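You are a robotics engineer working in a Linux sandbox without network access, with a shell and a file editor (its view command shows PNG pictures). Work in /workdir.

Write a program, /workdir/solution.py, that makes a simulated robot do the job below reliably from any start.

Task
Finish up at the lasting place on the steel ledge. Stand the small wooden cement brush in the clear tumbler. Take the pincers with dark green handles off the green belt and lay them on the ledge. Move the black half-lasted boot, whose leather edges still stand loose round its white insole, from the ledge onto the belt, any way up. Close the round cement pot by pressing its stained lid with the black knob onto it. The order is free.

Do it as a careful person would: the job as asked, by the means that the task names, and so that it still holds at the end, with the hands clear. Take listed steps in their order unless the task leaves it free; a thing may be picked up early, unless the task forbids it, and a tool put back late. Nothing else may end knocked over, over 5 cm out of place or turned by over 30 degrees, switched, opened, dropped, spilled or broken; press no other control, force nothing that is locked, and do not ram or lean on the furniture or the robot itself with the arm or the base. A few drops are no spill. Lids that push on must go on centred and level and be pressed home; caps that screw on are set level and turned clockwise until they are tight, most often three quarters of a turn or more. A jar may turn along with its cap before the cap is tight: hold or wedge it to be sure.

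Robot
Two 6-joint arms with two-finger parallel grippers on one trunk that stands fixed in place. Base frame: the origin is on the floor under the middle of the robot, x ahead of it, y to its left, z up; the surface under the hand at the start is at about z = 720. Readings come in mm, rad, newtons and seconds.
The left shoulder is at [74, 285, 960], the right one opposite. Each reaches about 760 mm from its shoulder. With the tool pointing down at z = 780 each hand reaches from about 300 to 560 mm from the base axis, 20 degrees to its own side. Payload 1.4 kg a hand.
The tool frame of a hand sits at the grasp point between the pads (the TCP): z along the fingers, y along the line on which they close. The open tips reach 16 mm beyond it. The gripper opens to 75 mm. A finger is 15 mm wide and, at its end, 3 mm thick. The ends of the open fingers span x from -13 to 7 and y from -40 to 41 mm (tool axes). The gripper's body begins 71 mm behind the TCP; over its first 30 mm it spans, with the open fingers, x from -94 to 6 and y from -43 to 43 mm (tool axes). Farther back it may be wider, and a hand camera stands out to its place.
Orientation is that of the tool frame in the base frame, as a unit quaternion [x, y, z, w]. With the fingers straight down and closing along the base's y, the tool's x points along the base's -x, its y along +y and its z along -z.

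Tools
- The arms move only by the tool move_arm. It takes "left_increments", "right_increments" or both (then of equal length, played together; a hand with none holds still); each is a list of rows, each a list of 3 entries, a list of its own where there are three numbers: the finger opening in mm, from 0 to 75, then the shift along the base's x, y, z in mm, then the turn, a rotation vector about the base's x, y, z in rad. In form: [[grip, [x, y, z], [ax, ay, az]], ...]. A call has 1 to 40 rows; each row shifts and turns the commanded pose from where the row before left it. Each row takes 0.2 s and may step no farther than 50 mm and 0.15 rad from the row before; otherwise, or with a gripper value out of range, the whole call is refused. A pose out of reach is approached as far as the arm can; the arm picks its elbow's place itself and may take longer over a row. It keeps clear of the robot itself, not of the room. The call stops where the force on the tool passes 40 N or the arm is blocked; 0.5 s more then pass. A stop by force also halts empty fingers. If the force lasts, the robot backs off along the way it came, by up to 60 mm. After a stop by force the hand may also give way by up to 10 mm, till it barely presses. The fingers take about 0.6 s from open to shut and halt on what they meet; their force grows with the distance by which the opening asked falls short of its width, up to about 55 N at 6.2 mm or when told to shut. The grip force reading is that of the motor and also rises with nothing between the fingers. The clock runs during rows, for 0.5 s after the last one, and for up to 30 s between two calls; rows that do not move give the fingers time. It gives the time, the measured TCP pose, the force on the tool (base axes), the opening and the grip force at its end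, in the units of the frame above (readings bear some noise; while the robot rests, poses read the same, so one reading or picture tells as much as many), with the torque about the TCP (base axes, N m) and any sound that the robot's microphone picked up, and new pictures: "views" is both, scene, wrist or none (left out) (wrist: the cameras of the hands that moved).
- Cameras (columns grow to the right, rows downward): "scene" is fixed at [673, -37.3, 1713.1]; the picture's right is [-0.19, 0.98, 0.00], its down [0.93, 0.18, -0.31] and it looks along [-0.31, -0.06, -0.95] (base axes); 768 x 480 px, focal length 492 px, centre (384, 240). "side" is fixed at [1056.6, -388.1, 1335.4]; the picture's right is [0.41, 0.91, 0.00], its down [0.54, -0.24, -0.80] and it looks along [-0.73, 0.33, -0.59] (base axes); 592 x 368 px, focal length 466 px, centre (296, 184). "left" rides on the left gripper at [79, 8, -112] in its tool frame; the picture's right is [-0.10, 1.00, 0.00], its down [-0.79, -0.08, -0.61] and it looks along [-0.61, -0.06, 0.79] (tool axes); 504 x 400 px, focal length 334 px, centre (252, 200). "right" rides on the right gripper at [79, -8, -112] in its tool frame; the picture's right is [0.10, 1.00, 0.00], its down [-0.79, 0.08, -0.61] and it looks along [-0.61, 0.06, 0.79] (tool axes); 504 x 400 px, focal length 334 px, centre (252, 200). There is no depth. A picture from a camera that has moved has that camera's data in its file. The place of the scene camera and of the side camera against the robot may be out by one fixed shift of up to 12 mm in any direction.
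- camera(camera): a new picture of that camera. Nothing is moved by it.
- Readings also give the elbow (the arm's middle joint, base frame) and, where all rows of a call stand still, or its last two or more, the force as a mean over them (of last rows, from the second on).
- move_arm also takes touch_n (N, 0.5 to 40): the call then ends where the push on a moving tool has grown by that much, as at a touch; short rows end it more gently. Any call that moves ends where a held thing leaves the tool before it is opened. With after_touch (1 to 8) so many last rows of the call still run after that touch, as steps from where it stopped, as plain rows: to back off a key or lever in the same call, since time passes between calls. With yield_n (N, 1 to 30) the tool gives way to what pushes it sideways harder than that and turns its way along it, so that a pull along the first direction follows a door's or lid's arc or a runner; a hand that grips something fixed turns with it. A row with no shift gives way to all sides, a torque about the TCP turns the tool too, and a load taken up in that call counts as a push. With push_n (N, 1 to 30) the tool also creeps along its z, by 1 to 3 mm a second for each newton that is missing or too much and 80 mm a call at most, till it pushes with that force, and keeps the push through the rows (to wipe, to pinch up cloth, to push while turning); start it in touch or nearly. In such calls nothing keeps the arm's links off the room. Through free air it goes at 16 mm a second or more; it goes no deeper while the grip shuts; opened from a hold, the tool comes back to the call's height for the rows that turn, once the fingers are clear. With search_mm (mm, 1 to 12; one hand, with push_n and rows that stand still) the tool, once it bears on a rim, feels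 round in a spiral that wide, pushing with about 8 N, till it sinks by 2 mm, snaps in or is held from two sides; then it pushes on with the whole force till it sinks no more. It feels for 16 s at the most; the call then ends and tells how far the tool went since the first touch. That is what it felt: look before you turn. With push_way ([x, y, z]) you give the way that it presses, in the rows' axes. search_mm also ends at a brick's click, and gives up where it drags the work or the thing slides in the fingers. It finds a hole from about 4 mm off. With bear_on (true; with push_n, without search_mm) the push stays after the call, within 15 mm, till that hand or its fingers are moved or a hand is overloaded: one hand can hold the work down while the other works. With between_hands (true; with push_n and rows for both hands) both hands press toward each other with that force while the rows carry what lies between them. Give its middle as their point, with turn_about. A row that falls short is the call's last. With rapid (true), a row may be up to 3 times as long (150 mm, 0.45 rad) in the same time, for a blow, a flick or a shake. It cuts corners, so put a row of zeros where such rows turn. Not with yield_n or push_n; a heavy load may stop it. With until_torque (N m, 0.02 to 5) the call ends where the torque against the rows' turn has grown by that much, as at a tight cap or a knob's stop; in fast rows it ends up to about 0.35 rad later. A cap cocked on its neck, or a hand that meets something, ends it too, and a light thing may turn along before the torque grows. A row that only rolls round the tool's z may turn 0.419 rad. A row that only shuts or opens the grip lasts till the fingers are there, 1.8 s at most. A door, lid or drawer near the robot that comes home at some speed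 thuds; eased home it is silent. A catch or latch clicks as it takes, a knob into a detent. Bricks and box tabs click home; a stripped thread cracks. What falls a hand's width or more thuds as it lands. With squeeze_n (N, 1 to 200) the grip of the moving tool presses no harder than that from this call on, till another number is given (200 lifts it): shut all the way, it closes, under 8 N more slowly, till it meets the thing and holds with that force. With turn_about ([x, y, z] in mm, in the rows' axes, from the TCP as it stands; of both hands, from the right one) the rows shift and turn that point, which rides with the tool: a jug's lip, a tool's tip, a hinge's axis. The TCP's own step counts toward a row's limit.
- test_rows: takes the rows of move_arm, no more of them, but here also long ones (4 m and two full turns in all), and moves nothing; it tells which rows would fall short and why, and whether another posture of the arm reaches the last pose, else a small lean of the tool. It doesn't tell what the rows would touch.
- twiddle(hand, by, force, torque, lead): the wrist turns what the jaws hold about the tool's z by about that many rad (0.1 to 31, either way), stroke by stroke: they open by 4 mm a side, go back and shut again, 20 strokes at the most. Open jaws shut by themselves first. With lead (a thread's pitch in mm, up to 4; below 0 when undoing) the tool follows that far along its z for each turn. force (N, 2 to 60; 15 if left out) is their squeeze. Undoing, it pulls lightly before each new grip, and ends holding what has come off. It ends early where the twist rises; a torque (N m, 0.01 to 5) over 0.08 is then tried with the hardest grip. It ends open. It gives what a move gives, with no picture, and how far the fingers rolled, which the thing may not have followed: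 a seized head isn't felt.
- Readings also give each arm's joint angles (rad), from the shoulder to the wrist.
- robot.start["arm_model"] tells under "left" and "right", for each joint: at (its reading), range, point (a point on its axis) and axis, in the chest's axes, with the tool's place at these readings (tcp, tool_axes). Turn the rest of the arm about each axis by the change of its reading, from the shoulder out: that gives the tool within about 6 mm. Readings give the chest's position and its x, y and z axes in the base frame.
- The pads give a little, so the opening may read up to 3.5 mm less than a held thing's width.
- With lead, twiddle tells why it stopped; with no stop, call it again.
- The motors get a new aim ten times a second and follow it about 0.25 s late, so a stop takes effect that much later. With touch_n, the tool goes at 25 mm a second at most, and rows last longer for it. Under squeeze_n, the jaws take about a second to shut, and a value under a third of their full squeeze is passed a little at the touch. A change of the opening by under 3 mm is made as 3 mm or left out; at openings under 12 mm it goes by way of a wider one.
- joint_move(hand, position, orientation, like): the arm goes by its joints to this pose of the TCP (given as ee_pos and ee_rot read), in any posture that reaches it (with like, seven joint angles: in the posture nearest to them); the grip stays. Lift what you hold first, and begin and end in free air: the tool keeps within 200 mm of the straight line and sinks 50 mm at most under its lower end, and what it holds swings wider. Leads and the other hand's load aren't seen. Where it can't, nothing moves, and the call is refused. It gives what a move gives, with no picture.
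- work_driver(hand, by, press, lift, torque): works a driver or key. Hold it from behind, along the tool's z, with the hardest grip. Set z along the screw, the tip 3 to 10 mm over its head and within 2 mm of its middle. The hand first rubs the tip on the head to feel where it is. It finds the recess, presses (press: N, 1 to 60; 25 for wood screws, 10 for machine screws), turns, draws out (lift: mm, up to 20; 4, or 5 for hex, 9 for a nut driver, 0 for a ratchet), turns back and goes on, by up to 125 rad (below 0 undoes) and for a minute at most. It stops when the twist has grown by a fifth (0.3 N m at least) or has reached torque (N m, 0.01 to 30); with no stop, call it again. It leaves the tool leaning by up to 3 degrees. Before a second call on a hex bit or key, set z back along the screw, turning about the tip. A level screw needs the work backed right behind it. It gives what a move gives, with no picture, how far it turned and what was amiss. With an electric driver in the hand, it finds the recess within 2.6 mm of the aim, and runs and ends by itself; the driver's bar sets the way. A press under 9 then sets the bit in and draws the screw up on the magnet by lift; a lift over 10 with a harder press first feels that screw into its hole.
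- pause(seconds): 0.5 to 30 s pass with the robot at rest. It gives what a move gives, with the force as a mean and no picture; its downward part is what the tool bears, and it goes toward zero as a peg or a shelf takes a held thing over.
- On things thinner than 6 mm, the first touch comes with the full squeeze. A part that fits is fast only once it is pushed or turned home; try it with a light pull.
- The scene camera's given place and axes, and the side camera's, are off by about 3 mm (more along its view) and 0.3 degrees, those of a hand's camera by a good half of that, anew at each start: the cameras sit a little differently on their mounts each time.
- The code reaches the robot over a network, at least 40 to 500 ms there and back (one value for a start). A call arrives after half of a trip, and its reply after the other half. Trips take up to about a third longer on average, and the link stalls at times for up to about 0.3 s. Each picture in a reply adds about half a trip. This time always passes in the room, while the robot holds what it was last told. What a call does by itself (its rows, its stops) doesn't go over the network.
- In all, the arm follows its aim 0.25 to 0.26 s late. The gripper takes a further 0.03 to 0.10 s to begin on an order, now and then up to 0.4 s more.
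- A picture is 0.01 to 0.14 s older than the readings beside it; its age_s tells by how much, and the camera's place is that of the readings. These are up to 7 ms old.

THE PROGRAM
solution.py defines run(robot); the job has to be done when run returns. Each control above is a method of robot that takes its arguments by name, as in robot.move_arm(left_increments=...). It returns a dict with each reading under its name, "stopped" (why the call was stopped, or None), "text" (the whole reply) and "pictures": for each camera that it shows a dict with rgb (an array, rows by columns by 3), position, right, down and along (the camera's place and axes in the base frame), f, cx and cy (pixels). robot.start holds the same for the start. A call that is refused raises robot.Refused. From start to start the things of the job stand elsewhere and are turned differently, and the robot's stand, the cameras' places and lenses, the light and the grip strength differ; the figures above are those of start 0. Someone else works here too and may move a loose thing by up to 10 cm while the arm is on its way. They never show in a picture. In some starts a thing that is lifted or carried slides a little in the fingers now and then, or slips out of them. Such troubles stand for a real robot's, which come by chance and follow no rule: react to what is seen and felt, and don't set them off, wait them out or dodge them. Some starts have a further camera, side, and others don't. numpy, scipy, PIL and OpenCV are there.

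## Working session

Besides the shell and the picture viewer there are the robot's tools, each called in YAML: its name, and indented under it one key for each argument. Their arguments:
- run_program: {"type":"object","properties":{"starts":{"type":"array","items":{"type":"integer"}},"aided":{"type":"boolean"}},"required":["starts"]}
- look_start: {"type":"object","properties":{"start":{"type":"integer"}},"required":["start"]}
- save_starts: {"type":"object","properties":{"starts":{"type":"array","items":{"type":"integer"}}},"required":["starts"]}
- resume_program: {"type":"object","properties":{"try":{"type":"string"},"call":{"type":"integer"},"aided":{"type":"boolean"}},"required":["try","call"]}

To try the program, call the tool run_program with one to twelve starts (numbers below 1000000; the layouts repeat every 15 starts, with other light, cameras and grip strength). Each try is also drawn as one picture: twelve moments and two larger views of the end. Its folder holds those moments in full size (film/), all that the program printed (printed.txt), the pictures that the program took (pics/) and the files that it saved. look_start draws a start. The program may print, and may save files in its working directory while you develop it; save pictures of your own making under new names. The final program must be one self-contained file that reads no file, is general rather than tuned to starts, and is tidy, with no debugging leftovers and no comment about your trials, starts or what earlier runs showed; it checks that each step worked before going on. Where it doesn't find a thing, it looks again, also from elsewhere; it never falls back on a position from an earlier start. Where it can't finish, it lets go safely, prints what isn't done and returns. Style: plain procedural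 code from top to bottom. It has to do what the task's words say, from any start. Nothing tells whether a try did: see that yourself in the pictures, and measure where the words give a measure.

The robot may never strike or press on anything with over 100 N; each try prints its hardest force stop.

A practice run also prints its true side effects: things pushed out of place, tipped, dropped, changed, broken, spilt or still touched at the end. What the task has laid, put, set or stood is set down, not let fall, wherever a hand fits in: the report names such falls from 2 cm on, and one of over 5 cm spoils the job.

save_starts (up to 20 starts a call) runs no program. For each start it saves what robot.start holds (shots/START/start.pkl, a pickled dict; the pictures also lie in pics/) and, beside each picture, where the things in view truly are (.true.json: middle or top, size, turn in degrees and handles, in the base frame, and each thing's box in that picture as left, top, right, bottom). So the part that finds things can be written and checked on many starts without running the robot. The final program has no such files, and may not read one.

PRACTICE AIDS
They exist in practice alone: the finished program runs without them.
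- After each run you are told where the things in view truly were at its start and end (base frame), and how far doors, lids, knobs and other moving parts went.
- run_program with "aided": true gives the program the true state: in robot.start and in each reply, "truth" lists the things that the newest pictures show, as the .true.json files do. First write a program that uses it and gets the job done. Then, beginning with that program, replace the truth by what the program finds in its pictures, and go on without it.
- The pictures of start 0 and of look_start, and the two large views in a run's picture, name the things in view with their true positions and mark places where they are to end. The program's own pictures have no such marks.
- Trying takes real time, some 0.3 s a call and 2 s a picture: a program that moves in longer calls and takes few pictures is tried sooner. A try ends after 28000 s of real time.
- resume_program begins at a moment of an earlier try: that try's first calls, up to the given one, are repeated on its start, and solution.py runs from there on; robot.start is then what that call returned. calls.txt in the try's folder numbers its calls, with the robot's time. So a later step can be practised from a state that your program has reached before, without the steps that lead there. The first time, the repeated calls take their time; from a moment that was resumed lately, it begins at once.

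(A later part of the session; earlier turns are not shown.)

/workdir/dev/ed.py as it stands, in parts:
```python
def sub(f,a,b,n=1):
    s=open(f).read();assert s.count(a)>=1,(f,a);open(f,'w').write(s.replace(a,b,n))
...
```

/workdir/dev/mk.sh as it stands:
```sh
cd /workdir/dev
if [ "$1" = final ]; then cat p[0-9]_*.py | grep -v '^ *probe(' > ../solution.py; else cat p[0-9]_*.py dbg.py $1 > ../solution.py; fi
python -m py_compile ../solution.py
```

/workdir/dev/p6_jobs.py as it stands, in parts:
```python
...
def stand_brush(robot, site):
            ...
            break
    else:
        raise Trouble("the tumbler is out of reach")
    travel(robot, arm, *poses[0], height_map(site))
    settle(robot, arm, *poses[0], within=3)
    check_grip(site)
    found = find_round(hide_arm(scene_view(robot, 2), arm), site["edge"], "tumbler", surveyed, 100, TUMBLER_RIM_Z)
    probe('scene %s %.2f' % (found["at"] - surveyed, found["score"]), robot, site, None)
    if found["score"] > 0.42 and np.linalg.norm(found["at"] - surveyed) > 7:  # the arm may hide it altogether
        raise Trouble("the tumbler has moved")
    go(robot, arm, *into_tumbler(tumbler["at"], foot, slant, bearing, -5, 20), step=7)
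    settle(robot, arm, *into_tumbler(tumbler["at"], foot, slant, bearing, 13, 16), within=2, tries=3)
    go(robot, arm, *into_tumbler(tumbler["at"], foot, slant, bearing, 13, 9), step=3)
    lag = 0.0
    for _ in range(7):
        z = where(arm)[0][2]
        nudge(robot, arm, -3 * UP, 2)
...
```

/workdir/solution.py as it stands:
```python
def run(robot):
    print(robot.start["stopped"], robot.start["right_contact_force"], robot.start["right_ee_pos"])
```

```bash
cd /workdir/dev; cat p4_plan.py dbg.py; cat nt.sh; cat ed.py; cat t_seq.py; cat off.py
```

```text
# ---------------------------------------------------------------- keeping clear

MAP_GRID = (-60.0, -800.0, 4.0, 245, 330)
PLINTH_FRONT, PLINTH_TOP = 173.0, 870.0


def outline(thing):
    """Points round a thing's footprint, at its middle height."""
    if "shape" in thing:
        flat = np.vstack([np.array(points) + width / 2 * corner
                          for _, width, points in thing["shape"] for corner in circle(4)[:, :2]])
        hull = cv2.convexHull(np.float32(flat))[:, 0]
        share = np.linspace(0, 1, 10, endpoint=False)[:, None, None]
        flat = (hull + share * (np.roll(hull, -1, 0) - hull)).reshape(-1, 2)
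        return thing["at"] + np.c_[flat, np.zeros(len(flat))] @ about_z(thing["yaw"]).T
    return thing["at"] + thing["radius"] * circle(24)


def at_height(points, z):
    return np.c_[points[:, :2], np.full(len(points), z)]


def stamp(heights, points, top):
    """Raise the map to top within the hull of these points."""
    cells = np.int32(np.round((points[:, 1::-1] - MAP_GRID[1::-1]) / MAP_GRID[2]))
    np.maximum(heights, top * cv2.fillConvexPoly(np.zeros_like(heights), cv2.convexHull(cells), 1), out=heights)


def map_strangers(view, edge, things):
    """A height map of the bench, the robot's plinth and shoulders, and all else that is not one of the known things."""
    rest = dict(view)
    for thing in things.values():
        points = np.vstack([outline(thing) + 14 * corner for corner in circle(8)])
        hide(rest, np.vstack([at_height(points, BELT_Z), at_height(points, thing["top"])]))
    strange = (evidence(view, edge)["strange"] > 0.65) & rest["clear"]
    points = grid_points(MAP_GRID, 0)
    heights = np.float32(floor_at(edge, points))
    for z in (LEDGE_Z, LEDGE_Z + 35):
        blobs = cv2.morphologyEx(np.uint8(flatten(view, strange, MAP_GRID, z) > 0.5), cv2.MORPH_OPEN, np.ones((4, 4)))
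        _, labels, stats, _ = cv2.connectedComponentsWithStats(blobs)
        tall = np.where(points[..., 1] > 280, 850, 812)
        heights = np.maximum(heights, np.where(stats[labels, cv2.CC_STAT_AREA] > 200, tall, 750) * blobs)
    heights[points[..., 0] < PLINTH_FRONT - 20] = PLINTH_TOP
    heights[np.hypot(points[..., 0] - 60, np.abs(points[..., 1]) - 300) < 80] = 1100
    return np.float32(heights)


def height_map(site, without=None, margin=10):
    """The bench with everything on it but one thing, all grown sideways by a margin."""
    heights = site["strangers"].copy()
    for name, thing in site["things"].items():
        if name != without:
            stamp(heights, outline(thing), thing["top"])
    return cv2.dilate(heights, cv2.getStructuringElement(cv2.MORPH_ELLIPSE, (2 * int(margin / MAP_GRID[2]) + 1,) * 2))


def height_under(heights, points):
    cells = np.int32(np.round((points[..., :2] - MAP_GRID[:2]) / MAP_GRID[2]))
    cells = np.clip(cells, 0, np.array(heights.shape) - 1)
    return heights[cells[..., 0], cells[..., 1]]


def hand_points(opening):
    """Points on the hand, in tool axes; the very tips, which may touch the bench, are left out."""
    fingers = [(x, side * (opening / 2 + y), 9 - 80 * t) for t in np.linspace(0, 1, 7) for side in (1, -1)
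               for x in (4, -13 - 47 * t) for y in (0, 3 + 27 * t)]
    body = product(np.linspace(-94, 6, 6), np.linspace(-48, 48, 5), (-71, -110, -170, -240))
    camera = product((55, 80, 105), (-35, -8, 20), (-90, -115, -140))
    return np.array([*fingers, *body, *camera])


def hide_arm(view, arm):
    """Mark what the arm covers in a fixed camera's view as not seen."""
    p, rot, joints, _ = forward(arm, arm["q"], arm["error"])
    ball = np.vstack([circle(8), UP, -UP])
    for first in (1, 2, 3):
        hide(view, np.vstack([joint + 62 * ball for joint in joints[first:first + 2]]))
    hide(view, np.vstack([p + hand_points(arm["width"]) @ rot.T, joints[4] + 62 * ball]))
    return view


def clearance(arm, q, heights, points):
    """The least height of the tool's points over the map; far below 0 where the arm nears the robot's own body."""
    p, rot, joints, _ = forward(arm, q, arm["error"])
    if np.linalg.norm(np.linspace(joints[2], joints[4], 6)[:, :2], axis=1).min() < 110:
        return -100.0
    if p[0] < 400:
        p_read, rot_read = forward(arm, q)[:2]
        if np.any(np.all((p_read + points @ rot_read.T)[:, ::2] < [PLINTH_FRONT, PLINTH_TOP], axis=1)):
            return -100.0
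    points = p + points @ rot.T
    return np.min(points[:, 2] - height_under(heights, points))


def feasible(arm, poses, heights, opening, margin=0.1):
    """Whether the arm reaches all these poses, its joints a margin from their ends, with the hand clear of the map."""
    points = hand_points(opening)
    for p, rot in poses:
        q = reach(arm, p, rot, margin)
        if q is None or clearance(arm, q, heights, points) < 0:
            return False
    return True


def route(arm, start, goal, heights, step, room=50):
    """The lowest joint path from start to goal with room under hand and load, and how high it arches (rad)."""
    points = np.vstack([hand_points(max(arm["width"], arm["grip"])), arm["load"]])
    ends = [clearance(arm, q, heights, points) for q in (start, goal)]
    length = np.abs((goal - start) * [500, 450, 400, 280, 280, 200]).max()
    for arch in (0.0, 0.05, 0.1, 0.16, 0.24, 0.35, 0.5, 0.7):
        shares = np.linspace(0, 1, int((length + 900 * arch) / step) + 3)[1:]
        rise = np.clip(np.minimum(shares, 1 - shares) * (2 + length / (450 * arch + 1)), 0, 1) if arch else 0 * shares
        along = np.clip(shares * (1 + 0.8 * arch) - 0.4 * arch, 0, 1)
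        path = start + along[:, None] * (goal - start) + arch * rise[:, None] * [0, -1, 0, 1, 0, 0]
        path[:-1] = np.clip(path[:-1], arm["range"][:, 0] + 0.04, arm["range"][:, 1] - 0.04)
        needs = np.minimum(room, np.minimum(ends[0] + 300 * shares, ends[1] + 300 * (1 - shares)) - 8)
        if all(clearance(arm, q, heights, points) > need for q, need in zip(path, needs)):
            return path, arch
    return None, np.inf


def travel(robot, arm, p, rot, heights):
    """Go to a true pose by a clear way, with room for the arm's sag; if need be, it first rises."""
    goal, (p_now, rot_now) = reach(arm, p, rot, 0.05), where(arm)
    step, room = (22.0, 50) if len(arm["load"]) else (36.0, 30)
    for share, rise in product((1.0, 0.6), (0, 40, 80)) if goal is not None else ():
        climb = line(arm, arm["q"], p_now + rise * UP, rot_now, 15) if rise else []
        if climb is not None:
            path = route(arm, [arm["q"], *climb][-1], goal, heights, step, share * room)[0]
            if path is not None:
                return follow(robot, arm, [*climb, *path])
    raise Trouble("there is no clear way")


import pickle,traceback
np.set_printoptions(suppress=True,precision=1,linewidth=200)
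class Rec:
    def __init__(s,robot): s.robot=robot;s.start=robot.start;s.Refused=robot.Refused;s.log=[('start',{},robot.start)];s.T={};s.notes=open('notes.txt','w')
    def __getattr__(s,n):
        def f(**k):
            r=getattr(s.robot,n)(**k);s.log.append((n,k,r))
            if r.get('stopped'): print(len(s.log)-1,'STOP',str(r['stopped'])[11:75].replace('(right hand)',''),f"of{len(k.get('right_increments',[]))}",file=s.notes,flush=True)
            for t in r.get('truth') or []: s.T[t['name']]=t
            return r
        return f
TN={'lid':'cement pot lid','pot':'cement pot','tumbler':'tumbler','brush':'cement brush','pincers':'lasting pincers','boot':'half-lasted boot'}
def probe(tag,robot,site,x):
    if robot is None: print(len(REC.log)-1,tag,file=REC.notes,flush=True);return
    arm=site['arm'];p,R=where(arm);o=f"{len(robot.log)-1} {tag} p{p} F{arm['force'][2]:.0f} w{arm['width']} s{arm['snaps']}"
    if tag=='survey': o=f"{len(robot.log)-1} t{[r['time'] for n,k,r in robot.log if 'time' in r][-1]} survey "+' '.join(f"{n[:3]}{t['at'][:2].round().astype(int).tolist()}{t['score']:.2f}" for n,t in site['things'].items())
    elif 'truth' in robot.start and not (tag.startswith('gap') or tag=='inside'):
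        robot.camera(camera='scene');robot.camera(camera='right');h=site['held']['name'] if site['held'] else 'brush';t=robot.T[TN[h]];c=np.array(t['centre'])
        if h in('lid','brush'): c[:2]-=robot.T[TN['pot' if h=='lid' else 'tumbler']]['centre'][:2]
        o+=f" true{c} tilt{t['tilt']}"
    elif isinstance(x,dict):
        n='pot' if tag[0]=='g' else 'tumbler';t=site['things'][n];f=find_round(x,site['edge'],n,t['at'],25,t['at'][2]);o+=f" {n} d{(f['at']-t['at'])[:2]} {f['score']:.2f}/{f['seen']:.2f}"
    print(o,file=robot.notes,flush=True)
    pickle.dump(site,open(f'site{len(robot.log)-1}.pkl','wb')) if tag=='survey' else 0
_run=run
def run(robot):
    global REC
    REC=robot=Rec(robot)
    try: _run(robot)
    finally:
        pickle.dump(robot.log,open('log.pkl','wb'))
        pickle.dump([(n,k,dict(r,pictures={})) for n,k,r in robot.log],open('lite.pkl','wb'))
# usage: sh nt.sh RUNNO start... : short notes (things shown only when they change)
n=$1; shift
python - $n "$@" <<'P'
import sys,re
for s in sys.argv[2:]:
    print('==',s);last={};out=''
    for l in open(f'/workdir/runs/{sys.argv[1]}_start{s}/notes.txt'):
        l=re.sub(r' w[0-9.]* s[0-9]+','',l.strip());l=re.sub(r' p\[[^]]*\]','',l)
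        if 'survey' in l:
            th={m[0]:(int(m[1]),int(m[2]),m[3]) for m in re.findall(r'([a-z]{3})\[(-?\d+), (-?\d+)\]([0-9.]+)',l)}
            ch=[f'{k}{v}'.replace("'",'').replace(' ','') for k,v in th.items() if k not in last or abs(v[0]-last[k][0])+abs(v[1]-last[k][1])>4]+[f'NO-{k}' for k in last if k not in th]
            last=th;out+='\nS'+l.split()[0]+' '+' '.join(ch)+' | '
        else: out+=re.sub(r'\s+',' ',l).replace('check ','')+'; '
    print(out.strip())
P
def sub(f,a,b,n=1):
    s=open(f).read();assert s.count(a)>=1,(f,a);open(f,'w').write(s.replace(a,b,n))
def between(f,a,b,new):
    s=open(f).read();i=s.index(a);j=s.index(b,i) if b else len(s);open(f,'w').write(s[:i]+new+s[j:])
import sys;sys.path.insert(0,'/workdir/dev')
from t_plan import *
import off
# symbolic execution of the boot and pincers jobs
def fpick(robot,site,name,way,widths):
    t=site['things'].pop(name);site['held']={'name':name,'thing':t,'way':way,'pose':grasp_pose(t,way),'widths':widths};LOG.append(f"{name[:3]} t{tilt(way)} o{way['opening']} m{way['margin']}")
def fset(robot,site,at,yaw):
    h=site['held'];t=dict(h['thing'],at=at,yaw=yaw)
    if h['name']=='pincers' and h['way']['opening']>40: t['shape']=pincers_shape(0,1 if t['shape'][-1][2][:,1].mean()<0 else -1)
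    site['things'][h['name']]=t;site['held']=None;LOG[-1]+=f"->{at[:2].round().astype(int).tolist()}"
off.pick=fpick;off.set_down=fset
for f in('go','travel','raise_load','check_grip'): setattr(off,f,lambda *a,**k:None)
for n in range(15):
    s,sh=mk(n);th=s['things'];LOG=[];s['pressed']=True;t0=time.time()
    th['lid'].update(at=th['pot']['at']+5*UP,top=815.,on_pot=True);th['brush']={'at':th['tumbler']['at'],'radius':55,'top':905.}
    for k in range(8):
        u=undone(s)
        if not u: break
        try: u[0][1](None,s)
        except Trouble as e: LOG.append('FAIL '+str(e));break
    print(n,' | '.join(LOG),f'{time.time()-t0:.0f}s',flush=True)
import pickle,time,json,sys,glob
from PIL import Image
import os
for _f in sorted(glob.glob('/workdir/dev/p[0-9]_*.py')): exec(compile(open(_f).read(),_f,'exec'))
np.set_printoptions(suppress=True,precision=1,linewidth=200)
def probe(*a): pass
def load(run): return pickle.load(open([f for f in (f'/workdir/runs/{run}/log.pkl',f'/workdir/runs/{run}/lite.pkl') if os.path.exists(f)][0],'rb'))
def save(ims,cols,name='/tmp/m0.png'):
    ims=[np.clip(i,0,255).astype(np.uint8) for i in ims];ims=[np.dstack([i]*3) if i.ndim==2 else i for i in ims]
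    H=max(i.shape[0] for i in ims);W=max(i.shape[1] for i in ims);rows=-(-len(ims)//cols)
    o=np.zeros((rows*H,cols*W,3),np.uint8)
    for k,i in enumerate(ims): o[k//cols*H:k//cols*H+i.shape[0],k%cols*W:k%cols*W+i.shape[1]]=i
    Image.fromarray(o).save(name)
def replay(run,nscene=3,verbose=False):
    L=load(run)
    scs=[make_view(r['pictures']['scene']) for n,k,r in L[1:] if 'scene' in r['pictures']][:nscene]
    sc=dict(scs[0],rgb=np.mean([v['rgb'] for v in scs],0));chart=belt_grain(sc)
    arm=make_arm(L[0][2],'right');views=[]
    for i,(n,k,r) in enumerate(L):
        if 'time' in r: take_readings(arm,r)
        if i and 'right' in r['pictures']:
            view=hand_view(type('R',(),{'camera':staticmethod(lambda camera:r)}),arm)
            f=sight_belt(arm,view,chart)
            view.update(ok=bool(f),i=i,q=arm['q'],width=arm['width']);views.append(view)
    for v in views:
        if not v['ok']: arm['q']=v['q'];place_view(v,arm)
    return L,sc,chart,arm,views
def data():
    D=pickle.load(open('/tmp/data.pkl','rb'))
    for d in D.values():
        for v in d['views']: v['rgb']=np.float32(v['rgb'])
    return D
def small(im,f): return cv2.resize(np.float32(im),None,fx=f,fy=f,interpolation=cv2.INTER_AREA)
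def hv(L,i,arm):
    take_readings(arm,L[i-1][2]);r=L[i][2]
    v=hand_view(type('R',(),{'camera':staticmethod(lambda camera:r)}),arm);v['T']={t['name']:t for t in r.get('truth') or []};return v
def lsite(run,n=None):
    f=sorted(glob.glob(f'/workdir/runs/{run}/site*.pkl'),key=lambda s:int(s.split('site')[-1][:-4]))
    return pickle.load(open(f[n or 0],'rb'))
def sites(run):
    ns=sorted(int(s.split('site')[-1][:-4]) for s in glob.glob(f'/workdir/runs/{run}/site*.pkl'))
    return [(n,pickle.load(open(f'/workdir/runs/{run}/site{n}.pkl','rb'))) for n in ns]
def scene_at(L,n,k=2):
    vs=[make_view(r['pictures']['scene']) for _,_,r in L[1:n+1] if 'scene' in r['pictures']][-k:]
    return dict(vs[0],rgb=np.mean([v['rgb'] for v in vs],0))
```

```bash
cd /workdir/dev; python - <<'E'
exec(open('ed.py').read())
sub('p6_jobs.py','np.linalg.norm(found["at"] - surveyed) > 7:','np.linalg.norm(found["at"] - surveyed) > 10:')
E
sh mk.sh final; awk 'length>120' ../solution.py; sh mk.sh; timeout 550 python t_seq.py
```

```text
Traceback (most recent call last):
  File "/workdir/dev/t_seq.py", line 2, in <module>
    from t_plan import *
  File "/workdir/dev/t_plan.py", line 4, in <module>
    base=lsite('014_start0');start=load('014_start0')[0][2]
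                                   ~~~~^^^^^^^^^^^^^^
  File "/workdir/dev/off.py", line 7, in load
    def load(run): return pickle.load(open([f for f in (f'/workdir/runs/{run}/log.pkl',f'/workdir/runs/{run}/lite.pkl') if os.path.exists(f)][0],'rb'))
                                           ~~~~~~~~~~~~~~~~~~~~~~~~~~~~~~~~~~~~~~~~~~~~~~~~~~~~~~~~~~~~~~~~~~~~~~~~~~~~~~~~~~~~~~~~~~~~~~~~~~^^^
IndexError: list index out of range
```

```bash
cd /workdir/dev; cat t_plan.py; ls ../runs | tail -20; ls ../shots | head -30; df -h /workdir | tail -1; du -sh /workdir
```

```text
import off
from off import *
import copy
base=lsite('014_start0');start=load('014_start0')[0][2]
_p=base['things']['pincers'];_p['shape']=pincers_shape(0.23,1 if _p['shape'][-1][2][:,1].mean()<0 else -1);base['things']['boot']['shape']=BOOT
def truth(n):
    T={}
    for c in('scene','side','right','left'):
        for f in glob.glob(f'/workdir/shots/{n}/pics/*_{c}.true.json'):
            t=json.load(open(f))
            for x in (t if isinstance(t,list) else t['things']): T.setdefault(x['name'],x)
    return T
T0=truth(0)
def mk(n):
    T=truth(n);sh=np.array(T['cement pot lid']['centre'])-T0['cement pot lid']['centre'];sh[2]=0
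    s={'arm':make_arm(start,'right'),'edge':np.array([0,420+sh[0]]),'held':None,'barred':[],'fallen':set(),'pressed':False,'things':copy.deepcopy(base['things']),'last':{}}
    st=np.roll(base['strangers'],(int(sh[0]/4),int(sh[1]/4)),(0,1));P=grid_points(MAP_GRID,0)
    st[(P[...,0]<230+sh[0])|(st<=720)|(st>1000)]=0;st=np.maximum(st,floor_at(s['edge'],P))
    st[P[...,0]<PLINTH_FRONT-20]=PLINTH_TOP;st[np.hypot(P[...,0]-60,np.abs(P[...,1])-300)<80]=1100;s['strangers']=np.float32(st)
    for k,tn in dict(lid='cement pot lid',pot='cement pot',tumbler='tumbler',brush='cement brush',pincers='lasting pincers',boot='half-lasted boot').items():
        t=s['things'][k];off0=(t['at']-T0[tn]['centre'])*[1,1,0]-[7.8,-3.5,0];dy=np.radians(T[tn]['yaw']-T0[tn]['yaw']) if 'shape' in t else 0
        t['at']=np.r_[(np.array(T[tn]['centre'])+about_z(dy)@off0)[:2],t['at'][2]];t['yaw']=wrap(t['yaw']+dy)
    return s,sh
class Picked(Exception): pass
def fake(robot,site,name,way,widths): raise Picked(name,way)
off.pick=fake
def ftravel(*a): raise Picked('rake',{'rot':a[3]})
off.travel=ftravel;off.inspect=lambda *a:None
def _t(): pass
def tilt(way): return round(float(np.arccos(-way['rot'][2,2])),2)
def attempt(f,*a):
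    t=time.time()
    try: r=f(*a);o='none'
    except Picked as e: o=f'{e.args[0][:3]} t{tilt(e.args[1])} o{e.args[1]["opening"]} m{e.args[1]["margin"]}'
    except Trouble as e: o='FAIL '+str(e)[-14:]
    return o+f' {time.time()-t:.0f}s'
if __name__=='__main__':
  for n in range(15):
    s,sh=mk(n);th=s['things'];o=f"{n} sh{sh[:2]} pot{th['pot']['at'][:2].round()} pin{th['pincers']['at'][:2].round()} {np.degrees(th['pincers']['yaw']):.0f}"
    try: w,sw=plan_lid(s);o+=f' | lid t{tilt(w)} sw{sw:.1f}'
    except Trouble: o+=' | LID FAIL'
    th['lid'].update(at=th['pot']['at']+5*UP,top=815.,on_pot=True);th['brush']={'at':th['tumbler']['at'],'radius':55,'top':905.}
    o+=' | boot: '+attempt(slide_boot,None,s)
    th['boot']['at']=th['boot']['at']+[230,0,0];b=th.pop('boot')
    o+=' | lay: '+attempt(lay_pincers,None,s)
    print(o,flush=True)
028_start173
028_start174
029_start175
029_start176
029_start181
029_start182
029_start184
029_start186
030_start180
030_start183
030_start185
030_start187
030_start188
030_start189
030_start191
030_start192
030_start193
031_start192
032_start192
033_start192
0
1
10
11
12
13
14
15
16
17
18
19
2
3
4
5
6
7
8
9
/dev/vda        252G  3.7G   78G   5% /
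2.3G	/workdir
```

```bash
cd /workdir/dev; sed -i "s#start=load('014_start0')\[0\]\[2\]#start=pickle.load(open('/workdir/shots/0/start.pkl','rb'))#" t_plan.py; timeout 570 python t_seq.py
```

```text
0 pin t0.4 o54 m0.2->[559, -191] | pin t0.2 o75 m0.2->[520, -420] | boo t0.1 o64 m0.1->[508, -256] | pin t0.0 o75 m0.2->[315, -260] 5s
1 pin t0.4 o75 m0.2->[540, -420] | boo t0.1 o64 m0.1->[508, -256] | pin t0.1 o75 m0.2->[315, -240] 2s
2 pin t0.76 o54 m0.2->[536, -190] | pin t0.1 o75 m0.2->[540, -400] | boo t0.1 o64 m0.1->[508, -276] | pin t0.1 o75 m0.2->[315, -220] 5s
3 pin t0.4 o75 m0.2->[520, -420] | boo t0.1 o64 m0.1->[508, -256] | pin t0.0 o75 m0.2->[315, -200] 3s
4 pin t0.4 o75 m0.2->[590, -500] | boo t0.0 o64 m0.1->[558, -306] | pin t0.4 o75 m0.2->[365, -300] 3s
5 pin t0.2 o36 m0.2->[555, -159] | pin t0.06 o75 m0.2->[550, -420] | boo t0.0 o64 m0.1->[558, -206] | pin t0.0 o75 m0.2->[380, -200] 6s
6 pin t0.12 o36 m0.2->[543, -235] | pin t0.0 o75 m0.2->[550, -460] | boo t0.0 o64 m0.1->[558, -256] | pin t0.1 o75 m0.2->[365, -220] 6s
7 boo t0.1 o64 m0.1->[508, -396] | pin t0.4 o75 m0.2->[315, -140] 1s
8 pin t0.6 o54 m0.2->[614, -198] | pin t0.4 o75 m0.2->[520, -440] | boo t0.1 o64 m0.1->[508, -256] | pin t0.1 o75 m0.2->[315, -300] 5s
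9 pin t0.4 o75 m0.2->[540, -440] | boo t0.1 o64 m0.1->[508, -256] | pin t0.2 o75 m0.2->[315, -300] 2s
10 pin t0.2 o75 m0.2->[490, -400] | boo t0.3 o64 m0.1->[458, -256] | pin t0.0 o75 m0.2->[265, -220] 2s
11 boo t0.15 o64 m0.1->[508, -446] | pin t0.4 o75 m0.2->[315, -200] 1s
12 pin t0.12 o36 m0.2->[532, -141] | pin t0.0 o75 m0.2->[550, -420] | boo t0.0 o64 m0.1->[558, -206] | pin t0.0 o75 m0.2->[365, -300] 6s
13 pin t0.6 o54 m0.2->[620, -157] | pin t0.4 o54 m0.2->[594, -187] | pin t0.3 o75 m0.2->[540, -420] | boo t0.1 o64 m0.1->[508, -306] | pin t0.1 o75 m0.2->[315, -240] 7s
14 boo t0.1 o64 m0.1->[508, -446] | pin t0.2 o75 m0.2->[315, -160] 1s
```

```bash
cd /workdir/dev; sh mk.sh; wc -l ../solution.py
```

```text
1640 ../solution.py
```

run_program:
  starts: [194,196,197,198,207,208]

```text
start 194: the program ran to its end; ended at 429 s after 223 calls; force stops 0; side effects: none; picture: runs/034_start194/film.png
truly, at the start (base frame, mm): cement brush middle [457.0, -360.0, 720.0], turned 0.0 degrees; tea glass top [365.0, 75.0, 732.0], turned 6.0 degrees; lasting pincers middle [551.0, -162.0, 724.0], turned 163.0 degrees; steel ledge top [307.0, 300.0, 720.0], turned 0.0 degrees; half-lasted boot middle [330.0, -231.0, 755.0], turned -89.0 degrees; cement pot middle [361.0, -495.0, 751.0], turned -36.0 degrees; outer ball margin of the first open boot middle [247.0, -253.0, 799.0], turned to 72.0 degrees (shut 0.0, open 125.0); tumbler middle [365.0, 75.0, 766.0], turned 6.0 degrees; outer heel margin of the first open boot middle [246.0, -180.0, 790.0], turned to 72.0 degrees (shut 0.0, open 125.0); inner heel margin of the first open boot middle [241.0, -185.0, 730.0], turned to 72.0 degrees (shut 0.0, open 125.0); lasted boot middle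 [516.0, 66.0, 749.0], turned 84.0 degrees; cement pot lid middle [510.0, -450.0, 733.0], turned 0.0 degrees; green pincer handle middle [565.0, -140.0, 724.0], turned to 12.9 degrees (shut 0.0, open 32.0)
truly, at the end (base frame, mm): cement brush middle [384.0, 107.0, 816.0], turned 155.0 degrees; tea glass top [368.0, 79.0, 732.0], turned 5.0 degrees; lasting pincers middle [311.0, -192.0, 728.0], turned -91.0 degrees; steel ledge top [307.0, 300.0, 720.0], turned 0.0 degrees; half-lasted boot middle [553.0, -353.0, 751.0], turned -79.0 degrees; cement pot middle [362.0, -496.0, 751.0], turned -36.0 degrees; cement pot lid middle [362.0, -496.0, 792.0], turned -15.0 degrees; flask cap middle [152.0, 672.0, 636.0], turned 0.0 degrees; outer ball margin of the first open boot middle [476.0, -389.0, 795.0], turned to 71.8 degrees (shut 0.0, open 125.0); inner ball margin of the first open boot middle [471.0, -396.0, 727.0], turned to 72.2 degrees (shut 0.0, open 125.0); outer heel margin of the first open boot middle [461.0, -318.0, 786.0], turned to 71.8 degrees (shut 0.0, open 125.0); lasted boot middle [543.0, 588.0, 779.0], turned 2.0 degrees; inner heel margin of the first open boot middle [457.0, -324.0, 726.0], turned to 72.2 degrees (shut 0.0, open 125.0); start button middle [551.0, -767.0, 788.0], slid to -0.0 (shut 0.0, open 4.0); lasted boot middle [526.0, 396.0, 779.0], turned -19.0 degrees; vacuum flask middle [152.0, 672.0, 549.0], turned 0.0 degrees
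truly, parts that move: outer ball margin of the first open boot turns from 0 (shut) to 125 (open) degrees: 72 at the start, 71.8 to 72 on the way, 71.8 at the end; outer heel margin of the first open boot turns from 0 (shut) to 125 (open) degrees: 72 at the start, 71.8 to 72 on the way, 71.8 at the end; inner heel margin of the first open boot turns from 0 (shut) to 125 (open) degrees: 72 at the start, 72 to 72.2 on the way, 72.2 at the end; green pincer handle turns from 0 (shut) to 32 (open) degrees: 12.9 at the start, -0 to 12.9 on the way, 0 at the end; start button slides from 0 (shut) to 4 (open) mm: -0 at the start, -0 to -0 on the way, -0 at the end; belt direction switch turns from -40 (shut) to 40 (open) degrees: -40 at the start, -40 to -40 on the way, -40 at the end; stop button slides from 0 (shut) to 4 (open) mm: -0 at the start, -0 to -0 on the way, -0 at the end; inner ball margin of the first open boot turns from 0 (shut) to 125 (open) degrees: 72.2 at the start, 72.2 to 72.2 on the way, 72.2 at the end
All done.

start 196: the program ran to its end; ended at 398 s after 238 calls; force stops 0; side effects: none; picture: runs/034_start196/film.png
truly, at the start (base frame, mm): cement brush middle [457.0, -310.0, 720.0], turned 0.0 degrees; tea glass top [232.0, 25.0, 732.0], turned 0.0 degrees; lasting pincers middle [583.0, -114.0, 724.0], turned -22.0 degrees; steel ledge top [307.0, 350.0, 720.0], turned 0.0 degrees; half-lasted boot middle [330.0, -181.0, 755.0], turned -89.0 degrees; green belt top [690.0, 150.0, 716.0], turned 0.0 degrees; cement pot middle [360.0, -407.0, 751.0], turned 108.0 degrees; tumbler middle [232.0, 25.0, 766.0], turned 0.0 degrees; outer heel margin of the first open boot middle [246.0, -130.0, 790.0], turned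 to 72.0 degrees (shut 0.0, open 125.0); outer ball margin of the first open boot middle [247.0, -203.0, 799.0], turned to 72.0 degrees (shut 0.0, open 125.0); cement pot lid middle [510.0, -400.0, 733.0], turned 0.0 degrees; inner heel margin of the first open boot middle [241.0, -135.0, 730.0], turned to 72.0 degrees (shut 0.0, open 125.0); lasted boot middle [516.0, 116.0, 749.0], turned 84.0 degrees; inner ball margin of the first open boot middle [241.0, -209.0, 731.0], turned to 72.0 degrees (shut 0.0, open 125.0); green pincer handle middle [567.0, -135.0, 724.0], turned to 12.9 degrees (shut 0.0, open 32.0)
truly, at the end (base frame, mm): cement brush middle [247.0, 61.0, 816.0], turned 155.0 degrees; tea glass top [235.0, 31.0, 732.0], turned -1.0 degrees; lasting pincers middle [315.0, -229.0, 728.0], turned -46.0 degrees; steel ledge top [307.0, 350.0, 720.0], turned 0.0 degrees; half-lasted boot middle [576.0, -181.0, 751.0], turned -87.0 degrees; green belt top [690.0, 150.0, 716.0], turned 0.0 degrees; cement pot middle [361.0, -406.0, 751.0], turned 109.0 degrees; cement pot lid middle [361.0, -406.0, 792.0], turned -1.0 degrees; lasted boot middle [526.0, 446.0, 779.0], turned -19.0 degrees; lasted boot middle [543.0, 638.0, 779.0], turned 2.0 degrees; green pincer handle middle [300.0, -227.0, 728.0], turned to 0.0 degrees (shut 0.0, open 32.0)
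truly, parts that move: outer heel margin of the first open boot turns from 0 (shut) to 125 (open) degrees: 72 at the start, 71.8 to 72 on the way, 71.8 at the end; outer ball margin of the first open boot turns from 0 (shut) to 125 (open) degrees: 72 at the start, 71.8 to 72 on the way, 71.8 at the end; inner heel margin of the first open boot turns from 0 (shut) to 125 (open) degrees: 72 at the start, 69.7 to 72 on the way, 70.1 at the end; inner ball margin of the first open boot turns from 0 (shut) to 125 (open) degrees: 72 at the start, 72 to 72.2 on the way, 72.2 at the end; green pincer handle turns from 0 (shut) to 32 (open) degrees: 12.9 at the start, -0 to 12.9 on the way, 0 at the end; start button slides from 0 (shut) to 4 (open) mm: -0 at the start, -0 to -0 on the way, -0 at the end; belt direction switch turns from -40 (shut) to 40 (open) degrees: -40 at the start, -40 to -40 on the way, -40 at the end
Trouble in standing the brush in the tumbler: the brush cannot be seen where expected
All done.

start 197: the program ran to its end; ended at 444 s after 246 calls; force stops 0; side effects: none; picture: runs/034_start197/film.png
truly, at the start (base frame, mm): cement brush middle [457.0, -310.0, 720.0], turned 0.0 degrees; tea glass top [351.0, 8.0, 732.0], turned -12.0 degrees; lasting pincers middle [691.0, -161.0, 724.0], turned -145.0 degrees; steel ledge top [307.0, 350.0, 720.0], turned 0.0 degrees; half-lasted boot middle [330.0, -181.0, 755.0], turned -89.0 degrees; cement pot middle [292.0, -403.0, 751.0], turned -164.0 degrees; outer ball margin of the first open boot middle [247.0, -203.0, 799.0], turned to 72.0 degrees (shut 0.0, open 125.0); tumbler middle [351.0, 8.0, 766.0], turned -12.0 degrees; outer heel margin of the first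 open boot middle [246.0, -130.0, 790.0], turned to 72.0 degrees (shut 0.0, open 125.0); inner heel margin of the first open boot middle [241.0, -135.0, 730.0], turned to 72.0 degrees (shut 0.0, open 125.0); lasted boot middle [516.0, 116.0, 749.0], turned 84.0 degrees; cement pot lid middle [510.0, -400.0, 733.0], turned 0.0 degrees
truly, at the end (base frame, mm): cement brush middle [368.0, 40.0, 815.0], turned 153.0 degrees; tea glass top [353.0, 10.0, 732.0], turned -12.0 degrees; lasting pincers middle [310.0, -204.0, 728.0], turned -90.0 degrees; steel ledge top [307.0, 350.0, 720.0], turned 0.0 degrees; half-lasted boot middle [560.0, -174.0, 751.0], turned -83.0 degrees; cement pot middle [292.0, -403.0, 751.0], turned -164.0 degrees; cement pot lid middle [292.0, -403.0, 792.0], turned -13.0 degrees; flask cap middle [152.0, 722.0, 636.0], turned 0.0 degrees; lasted boot middle [526.0, 446.0, 779.0], turned -19.0 degrees; lasted boot middle [543.0, 638.0, 779.0], turned 2.0 degrees; start button middle [551.0, -717.0, 788.0], slid to -0.0 (shut 0.0, open 4.0); green pincer handle middle [301.0, -193.0, 728.0], turned to 0.0 degrees (shut 0.0, open 32.0)
truly, parts that move: outer ball margin of the first open boot turns from 0 (shut) to 125 (open) degrees: 72 at the start, 71.8 to 72 on the way, 71.8 at the end; outer heel margin of the first open boot turns from 0 (shut) to 125 (open) degrees: 72 at the start, 71.8 to 72 on the way, 71.8 at the end; inner heel margin of the first open boot turns from 0 (shut) to 125 (open) degrees: 72 at the start, 72 to 72.2 on the way, 72.2 at the end; start button slides from 0 (shut) to 4 (open) mm: -0 at the start, -0 to -0 on the way, -0 at the end; green pincer handle turns from 0 (shut) to 32 (open) degrees: 12.9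 at the start, -0 to 12.9 on the way, 0 at the end; belt direction switch turns from -40 (shut) to 40 (open) degrees: -40 at the start, -40 to -40 on the way, -40 at the end; stop button slides from 0 (shut) to 4 (open) mm: -0 at the start, -0 to -0 on the way, -0 at the end
Trouble in moving the boot onto the belt: the pincers cannot be seen where expected
All done.

start 198: the program ran to its end; ended at 505 s after 285 calls; force stops 0; side effects: none; picture: runs/034_start198/film.png
truly, at the start (base frame, mm): cement brush middle [457.0, -310.0, 720.0], turned 0.0 degrees; lasting pincers middle [600.0, -210.0, 724.0], turned 110.0 degrees; steel ledge top [307.0, 350.0, 720.0], turned 0.0 degrees; half-lasted boot middle [330.0, -181.0, 755.0], turned -89.0 degrees; cement pot middle [330.0, -379.0, 751.0], turned -102.0 degrees; tumbler middle [233.0, 29.0, 766.0], turned 1.0 degrees; outer heel margin of the first open boot middle [246.0, -130.0, 790.0], turned to 72.0 degrees (shut 0.0, open 125.0); outer ball margin of the first open boot middle [247.0, -203.0, 799.0], turned to 72.0 degrees (shut 0.0, open 125.0); inner heel margin of the first open boot middle [241.0, -135.0, 730.0], turned to 72.0 degrees (shut 0.0, open 125.0); inner ball margin of the first open boot middle [241.0, -209.0, 731.0], turned to 72.0 degrees (shut 0.0, open 125.0); lasted boot middle [516.0, 116.0, 749.0], turned 84.0 degrees; cement pot lid middle [510.0, -400.0, 733.0], turned 0.0 degrees
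truly, at the end (base frame, mm): cement brush middle [244.0, 65.0, 816.0], turned 170.0 degrees; tea glass top [235.0, 33.0, 732.0], turned 1.0 degrees; lasting pincers middle [319.0, -189.0, 728.0], turned 120.0 degrees; steel ledge top [307.0, 350.0, 720.0], turned 0.0 degrees; half-lasted boot middle [576.0, -171.0, 751.0], turned -82.0 degrees; cement pot middle [330.0, -379.0, 751.0], turned -102.0 degrees; cement pot lid middle [330.0, -379.0, 792.0], turned -4.0 degrees; flask cap middle [152.0, 722.0, 636.0], turned 0.0 degrees; start button middle [551.0, -717.0, 788.0], slid to -0.0 (shut 0.0, open 4.0); lasted boot middle [526.0, 446.0, 779.0], turned -19.0 degrees; lasted boot middle [543.0, 638.0, 779.0], turned 2.0 degrees; stop button middle [551.0, -783.0, 788.0], slid to -0.0 (shut 0.0, open 4.0)
truly, parts that move: outer heel margin of the first open boot turns from 0 (shut) to 125 (open) degrees: 72 at the start, 71.8 to 72 on the way, 71.8 at the end; outer ball margin of the first open boot turns from 0 (shut) to 125 (open) degrees: 72 at the start, 71.8 to 72 on the way, 71.8 at the end; inner heel margin of the first open boot turns from 0 (shut) to 125 (open) degrees: 72 at the start, 69.8 to 72.1 on the way, 70.2 at the end; inner ball margin of the first open boot turns from 0 (shut) to 125 (open) degrees: 72 at the start, 72 to 72.2 on the way, 72.2 at the end; start button slides from 0 (shut) to 4 (open) mm: -0 at the start, -0 to -0 on the way, -0 at the end; green pincer handle turns from 0 (shut) to 32 (open) degrees: 12.9 at the start, -0 to 12.9 on the way, 0 at the end; belt direction switch turns from -40 (shut) to 40 (open) degrees: -40 at the start, -40 to -40 on the way, -40 at the end; stop button slides from 0 (shut) to 4 (open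) mm: -0 at the start, -0 to -0 on the way, -0 at the end
Trouble in standing the brush in the tumbler: the arm stopped: stopped in row 6 (right hand): the held thing left the tool; the commanded pose is now the measured one
Trouble in standing the brush in the tumbler: the brush cannot be seen where expected
Trouble in laying the pincers on the ledge: the arm stopped: stopped in row 8 (right hand): the held thing left the tool; the commanded pose is now the measured one
All done.

start 207: the program ran to its end; ended at 475 s after 276 calls; force stops 0; side effects: none; picture: runs/034_start207/film.png
truly, at the start (base frame, mm): cement brush middle [507.0, -260.0, 720.0], turned 0.0 degrees; tea glass top [315.0, 220.0, 732.0], turned 62.0 degrees; lasting pincers middle [602.0, -112.0, 724.0], turned 101.0 degrees; steel ledge top [357.0, 400.0, 720.0], turned 0.0 degrees; half-lasted boot middle [380.0, -131.0, 755.0], turned -89.0 degrees; cement pot middle [296.0, -395.0, 751.0], turned -103.0 degrees; outer ball margin of the first open boot middle [297.0, -153.0, 799.0], turned to 72.0 degrees (shut 0.0, open 125.0); outer heel margin of the first open boot middle [296.0, -80.0, 790.0], turned to 72.0 degrees (shut 0.0, open 125.0); tumbler middle [315.0, 220.0, 766.0], turned 62.0 degrees; inner ball margin of the first open boot middle [291.0, -159.0, 731.0], turned to 72.0 degrees (shut 0.0, open 125.0); inner heel margin of the first open boot middle [291.0, -85.0, 730.0], turned to 72.0 degrees (shut 0.0, open 125.0); lasted boot middle [566.0, 166.0, 749.0], turned 84.0 degrees; cement pot lid middle [560.0, -350.0, 733.0], turned 0.0 degrees; green pincer handle middle [628.0, -114.0, 724.0], turned to 12.9 degrees (shut 0.0, open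 32.0)
truly, at the end (base frame, mm): cement brush middle [325.0, 252.0, 816.0], turned -25.0 degrees; tea glass top [316.0, 221.0, 732.0], turned 62.0 degrees; lasting pincers middle [365.0, -254.0, 728.0], turned 104.0 degrees; steel ledge top [357.0, 400.0, 720.0], turned 0.0 degrees; half-lasted boot middle [620.0, -119.0, 751.0], turned -79.0 degrees; cement pot middle [296.0, -395.0, 751.0], turned -103.0 degrees; cement pot lid middle [296.0, -395.0, 792.0], turned -16.0 degrees; green pincer handle middle [377.0, -262.0, 728.0], turned to 0.0 degrees (shut 0.0, open 32.0); tumbler middle [316.0, 221.0, 766.0], turned 62.0 degrees; lasted boot middle [576.0, 496.0, 779.0], turned -19.0 degrees
truly, parts that move: outer ball margin of the first open boot turns from 0 (shut) to 125 (open) degrees: 72 at the start, 71.8 to 72 on the way, 71.8 at the end; outer heel margin of the first open boot turns from 0 (shut) to 125 (open) degrees: 72 at the start, 71.8 to 72 on the way, 71.8 at the end; inner ball margin of the first open boot turns from 0 (shut) to 125 (open) degrees: 72 at the start, 72 to 72.2 on the way, 72.2 at the end; inner heel margin of the first open boot turns from 0 (shut) to 125 (open) degrees: 72 at the start, 69.7 to 72.1 on the way, 70.1 at the end; green pincer handle turns from 0 (shut) to 32 (open) degrees: 12.9 at the start, -0 to 12.9 on the way, 0 at the end; start button slides from 0 (shut) to 4 (open) mm: -0 at the start, -0 to -0 on the way, -0 at the end; belt direction switch turns from -40 (shut) to 40 (open) degrees: -40 at the start, -40 to -40 on the way, -40 at the end; stop button slides from 0 (shut) to 4 (open) mm: -0 at the start, -0 to -0 on the way, -0 at the end
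Trouble in standing the brush in the tumbler: the arm stopped: stopped in row 7 (right hand): the held thing left the tool; the commanded pose is now the measured one
Trouble in moving the boot onto the belt: there is no way to take the pincers and lay them down
All done.

start 208: the program ran to its end; ended at 430 s after 262 calls; force stops 0; side effects: none; picture: runs/034_start208/film.png
truly, at the start (base frame, mm): cement brush middle [457.0, -360.0, 720.0], turned 0.0 degrees; tea glass top [260.0, 109.0, 732.0], turned 24.0 degrees; lasting pincers middle [652.0, -115.0, 724.0], turned 179.0 degrees; steel ledge top [307.0, 300.0, 720.0], turned 0.0 degrees; half-lasted boot middle [330.0, -231.0, 755.0], turned -89.0 degrees; cement pot middle [309.0, -444.0, 751.0], turned -92.0 degrees; outer ball margin of the first open boot middle [247.0, -253.0, 799.0], turned to 72.0 degrees (shut 0.0, open 125.0); outer heel margin of the first open boot middle [246.0, -180.0, 790.0], turned to 72.0 degrees (shut 0.0, open 125.0); tumbler middle [260.0, 109.0, 766.0], turned 24.0 degrees; inner ball margin of the first open boot middle [241.0, -259.0, 731.0], turned to 72.0 degrees (shut 0.0, open 125.0); cement pot lid middle [510.0, -450.0, 733.0], turned 0.0 degrees; inner heel margin of the first open boot middle [241.0, -185.0, 730.0], turned to 72.0 degrees (shut 0.0, open 125.0); lasted boot middle [516.0, 66.0, 749.0], turned 84.0 degrees
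truly, at the end (base frame, mm): cement brush middle [272.0, 144.0, 816.0], turned 168.0 degrees; tea glass top [262.0, 113.0, 732.0], turned 24.0 degrees; lasting pincers middle [313.0, -241.0, 728.0], turned -75.0 degrees; steel ledge top [307.0, 300.0, 720.0], turned 0.0 degrees; half-lasted boot middle [571.0, -224.0, 751.0], turned -83.0 degrees; cement pot middle [308.0, -443.0, 751.0], turned -92.0 degrees; cement pot lid middle [308.0, -443.0, 792.0], turned -12.0 degrees; green pincer handle middle [301.0, -232.0, 728.0], turned to 0.0 degrees (shut 0.0, open 32.0); lasted boot middle [526.0, 396.0, 779.0], turned -19.0 degrees
truly, parts that move: outer ball margin of the first open boot turns from 0 (shut) to 125 (open) degrees: 72 at the start, 71.9 to 72 on the way, 71.9 at the end; outer heel margin of the first open boot turns from 0 (shut) to 125 (open) degrees: 72 at the start, 71.8 to 72 on the way, 71.8 at the end; inner ball margin of the first open boot turns from 0 (shut) to 125 (open) degrees: 72 at the start, 72 to 72.1 on the way, 72.1 at the end; inner heel margin of the first open boot turns from 0 (shut) to 125 (open) degrees: 72 at the start, 69.7 to 72 on the way, 70.1 at the end; start button slides from 0 (shut) to 4 (open) mm: -0 at the start, -0 to -0 on the way, -0 at the end; green pincer handle turns from 0 (shut) to 32 (open) degrees: 12.9 at the start, -0 to 12.9 on the way, 0 at the end; belt direction switch turns from -40 (shut) to 40 (open) degrees: -40 at the start, -40 to -40 on the way, -40 at the end; stop button slides from 0 (shut) to 4 (open) mm: -0 at the start, -0 to -0 on the way, -0 at the end
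Trouble in moving the boot onto the belt: the arm stopped: stopped in row 4 (right hand): the held thing left the tool; the commanded pose is now the measured one
All done.
```

```bash
cd /workdir/dev; sh nt.sh 034 207 198 208
```

```text
== 207
S38 lid(572,-354,0.88) pot(306,-402,0.78) tum(321,222,0.82) bru(519,-265,0.43) pin(619,-120,0.59) boo(331,-211,0.82) | 41 pot [0. 3.] 0.83/1.00; 44 lid [ 1.5 -3. ] 0.93/1.00; 48 lid [ 0. -1.5] 0.79/0.88; 55 down [-1.9 0.3 -3.4] F2; 56 shut 22.3; 67 rim [-0.6 -0.3 0. ] 0.30 F-3; 69 over F3; 75 contact F8; 82 pressed F29; 87 lid lean 0.5 0.86; 
S90 lid(306,-398,0.62) | 93 tumbler [15. 7.5] 0.78/1.00; 96 brush [-1. 0.] 0.35/0.46; 99 brush [0. 2.] 0.35/0.49; 105 down [ 2.8 -2.9 1.9] F8; 106 shut 7.6; 109 STOP row 7 : the held thing left the tool; the commanded of40; 
S114 bru(491,-295,0.57) | 117 tumbler [15. 9.] 0.76/1.00; 120 brush [-2. 1.] 0.36/0.44; 123 brush [0. 0.] 0.36/0.48; 129 down [ 2.5 -3.8 6.2] F10; 130 shut 7.8; 137 scene [0. 0. 0.] 0.54 F2; 146 lag 8.1 F1; 150 stood 1.00 22 F0; 
S154 bru(320,240,0.93) | 157 pincers [-0.6 -6.5] 0.52/0.77; 162 pincers [-0.1 0.5] 0.35/0.49; 171 down [ 0.7 -0.1 0.5] F10; 172 shut 11.8; 
S182 pin(536,-172,0.54) | 185 pincers [-3. 3.] 0.50/0.78; 190 pincers [3. 1.] 0.44/0.82; 198 down [1.8 0.4 1. ] F9; 199 shut 43.6; 
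S215 pin(554,-421,0.60) | 
S219 pin(558,-420,0.57) | 222 boot [ 0. -4.] 0.75/1.00; 227 boot [ 4. -2.] 0.76/1.00; 231 down [ 1. 0.4 -0.9] F3; 232 shut 36.3; 236 dragged F-1; 
S245 boo(588,-208,0.92) | 248 pincers [-1. 4.] 0.54/0.78; 252 pincers [ 0. -6.] 0.46/0.77; 264 down [4. 0.1 0.5] F8; 265 shut 43.9; 
S276 pin(374,-268,0.68) |
== 198
S38 lid(500,-396,0.91) pot(317,-376,0.87) tum(223,39,0.75) bru(446,-306,0.53) pin(597,-210,0.65) boo(257,-245,0.80) | 41 pot [3. 3.] 0.80/1.00; 44 lid [-4.5 -3. ] 0.89/1.00; 49 lid [ 1.5 -1.5] 0.73/0.82; 56 down [ 0.9 -1.3 -1.5] F0; 57 shut 22.2; 71 rim [-0.3 -0.9 0. ] 0.28 F-0; 73 over F1; 81 contact F8; 89 pressed F29; 95 lid lean 1.0 0.70; 
S98 lid(322,-368,0.78) pot(322,-368,0.78) | 101 tumbler [0. 0.] 0.90/1.00; 104 brush [-7. -4.] 0.37/0.47; 109 brush [4. 2.] 0.32/0.49; 116 down [ 2.8 -5.3 3.1] F9; 117 shut 7.8; 118 STOP row 6 : the held thing left the tool; the commanded of8; 
S123 bru(450,-306,0.66) | 126 tumbler [0. 0.] 0.89/1.00; 129 brush [-7. -5.] 0.39/0.49; 133 brush [-15. -48.] 0.35/0.63; 
S137 bru(433,-359,0.49) | 140 tumbler [1.5 0. ] 0.90/1.00; 143 brush [-7. -4.] 0.37/0.46; 147 brush [3. 1.] 0.29/0.48; 153 down [ 3.1 -1.5 3.1] F9; 154 shut 7.8; 161 scene [0. 0. 0.] 0.63 F1; 172 lag 8.4 F-2; 176 stood 1.00 8 F0; 
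S180 bru(244,62,1.00) | 183 pincers [-3. 3.] 0.61/0.82; 188 pincers [ 0. -4.] 0.55/0.71; 197 down [-1.5 3.5 0.7] F9; 198 shut 43.3; 
S208 pin(509,-424,0.67) | 211 boot [ 4. -7.] 0.73/1.00; 216 boot [ 1. -5.] 0.77/1.00; 222 down [ 0.7 0.1 -0.3] F2; 223 shut 37.0; 227 dragged F-1; 
S235 bru(251,61,1.00) boo(515,-248,0.92) | 238 pincers [-4. 6.] 0.54/0.80; 243 pincers [2. 3.] 0.51/0.81; 250 down [-2. -0.3 2.1] F9; 251 shut 41.8; 254 STOP row 8 : the held thing left the tool; the commanded of40; 
S258 bru(244,62,1.00) pin(499,-419,0.63) | 261 pincers [-2. 6.] 0.54/0.80; 266 pincers [2. 2.] 0.52/0.81; 273 down [0.9 0.8 2.3] F9; 274 shut 41.8; 
S285 pin(313,-191,0.71) |
== 208
S38 lid(519,-459,0.87) pot(318,-454,0.73) tum(267,104,0.76) bru(466,-370,0.42) pin(668,-121,0.60) boo(275,-317,0.82) | 41 pot [0. 1.5] 0.80/1.00; 44 lid [-1.5 -1.5] 0.98/1.00; 47 lid [0. 0.] 0.75/0.85; 54 down [-0.7 0.3 -2.3] F2; 55 shut 22.4; 64 rim [-0.4 -1.2 0. ] 0.27 F1; 66 over F0; 74 contact F8; 81 pressed F27; 86 lid lean 1.6 0.75; 
S89 lid(318,-446,0.51) pot(318,-446,0.51) | 92 tumbler [0. 0.] 0.93/1.00; 95 brush [-3. 0.] 0.31/0.44; 99 brush [1. 2.] 0.32/0.47; 107 down [ 2.1 -0.7 -1.9] F10; 108 shut 7.6; 115 scene [-15. 91.5 0. ] 0.16 F2; 125 lag 7.4 F2; 129 stood 1.00 8 F1; 
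S133 bru(277,123,0.97) | 136 pincers [-0.1 0.7] 0.83/1.00; 141 pincers [ 0. -0.3] 0.80/0.97; 149 down [ 1.8 0.8 -0.1] F8; 150 shut 26.7; 
S160 pin(629,-168,0.59) | 163 pincers [-0.1 1. ] 0.78/0.97; 166 pincers [0. 0.] 0.76/1.00; 173 down [ 0.6 -0.6 -1.1] F10; 174 shut 25.7; 
S184 pin(592,-154,0.59) | 187 pincers [1.2 0.9] 0.56/0.75; 191 pincers [-0.1 1. ] 0.62/0.81; 198 down [ 3.1 1.5 -1.2] F8; 199 shut 43.9; 203 STOP row 4 : the held thing left the tool; the commanded of6; 
S208 pin(557,-436,0.55) | 211 boot [5. 0.] 0.75/1.00; 215 boot [ 1. -4.] 0.75/1.00; 219 down [-1.1 0.6 -0.2] F3; 220 shut 37.3; 224 dragged F-1; 
S232 boo(530,-318,0.92) | 235 pincers [2.8 2.9] 0.55/0.75; 238 pincers [-0.1 0.9] 0.58/0.79; 250 down [ 3.5 -2.2 -1.2] F7; 251 shut 43.9; 
S262 pin(323,-240,0.73) |
```

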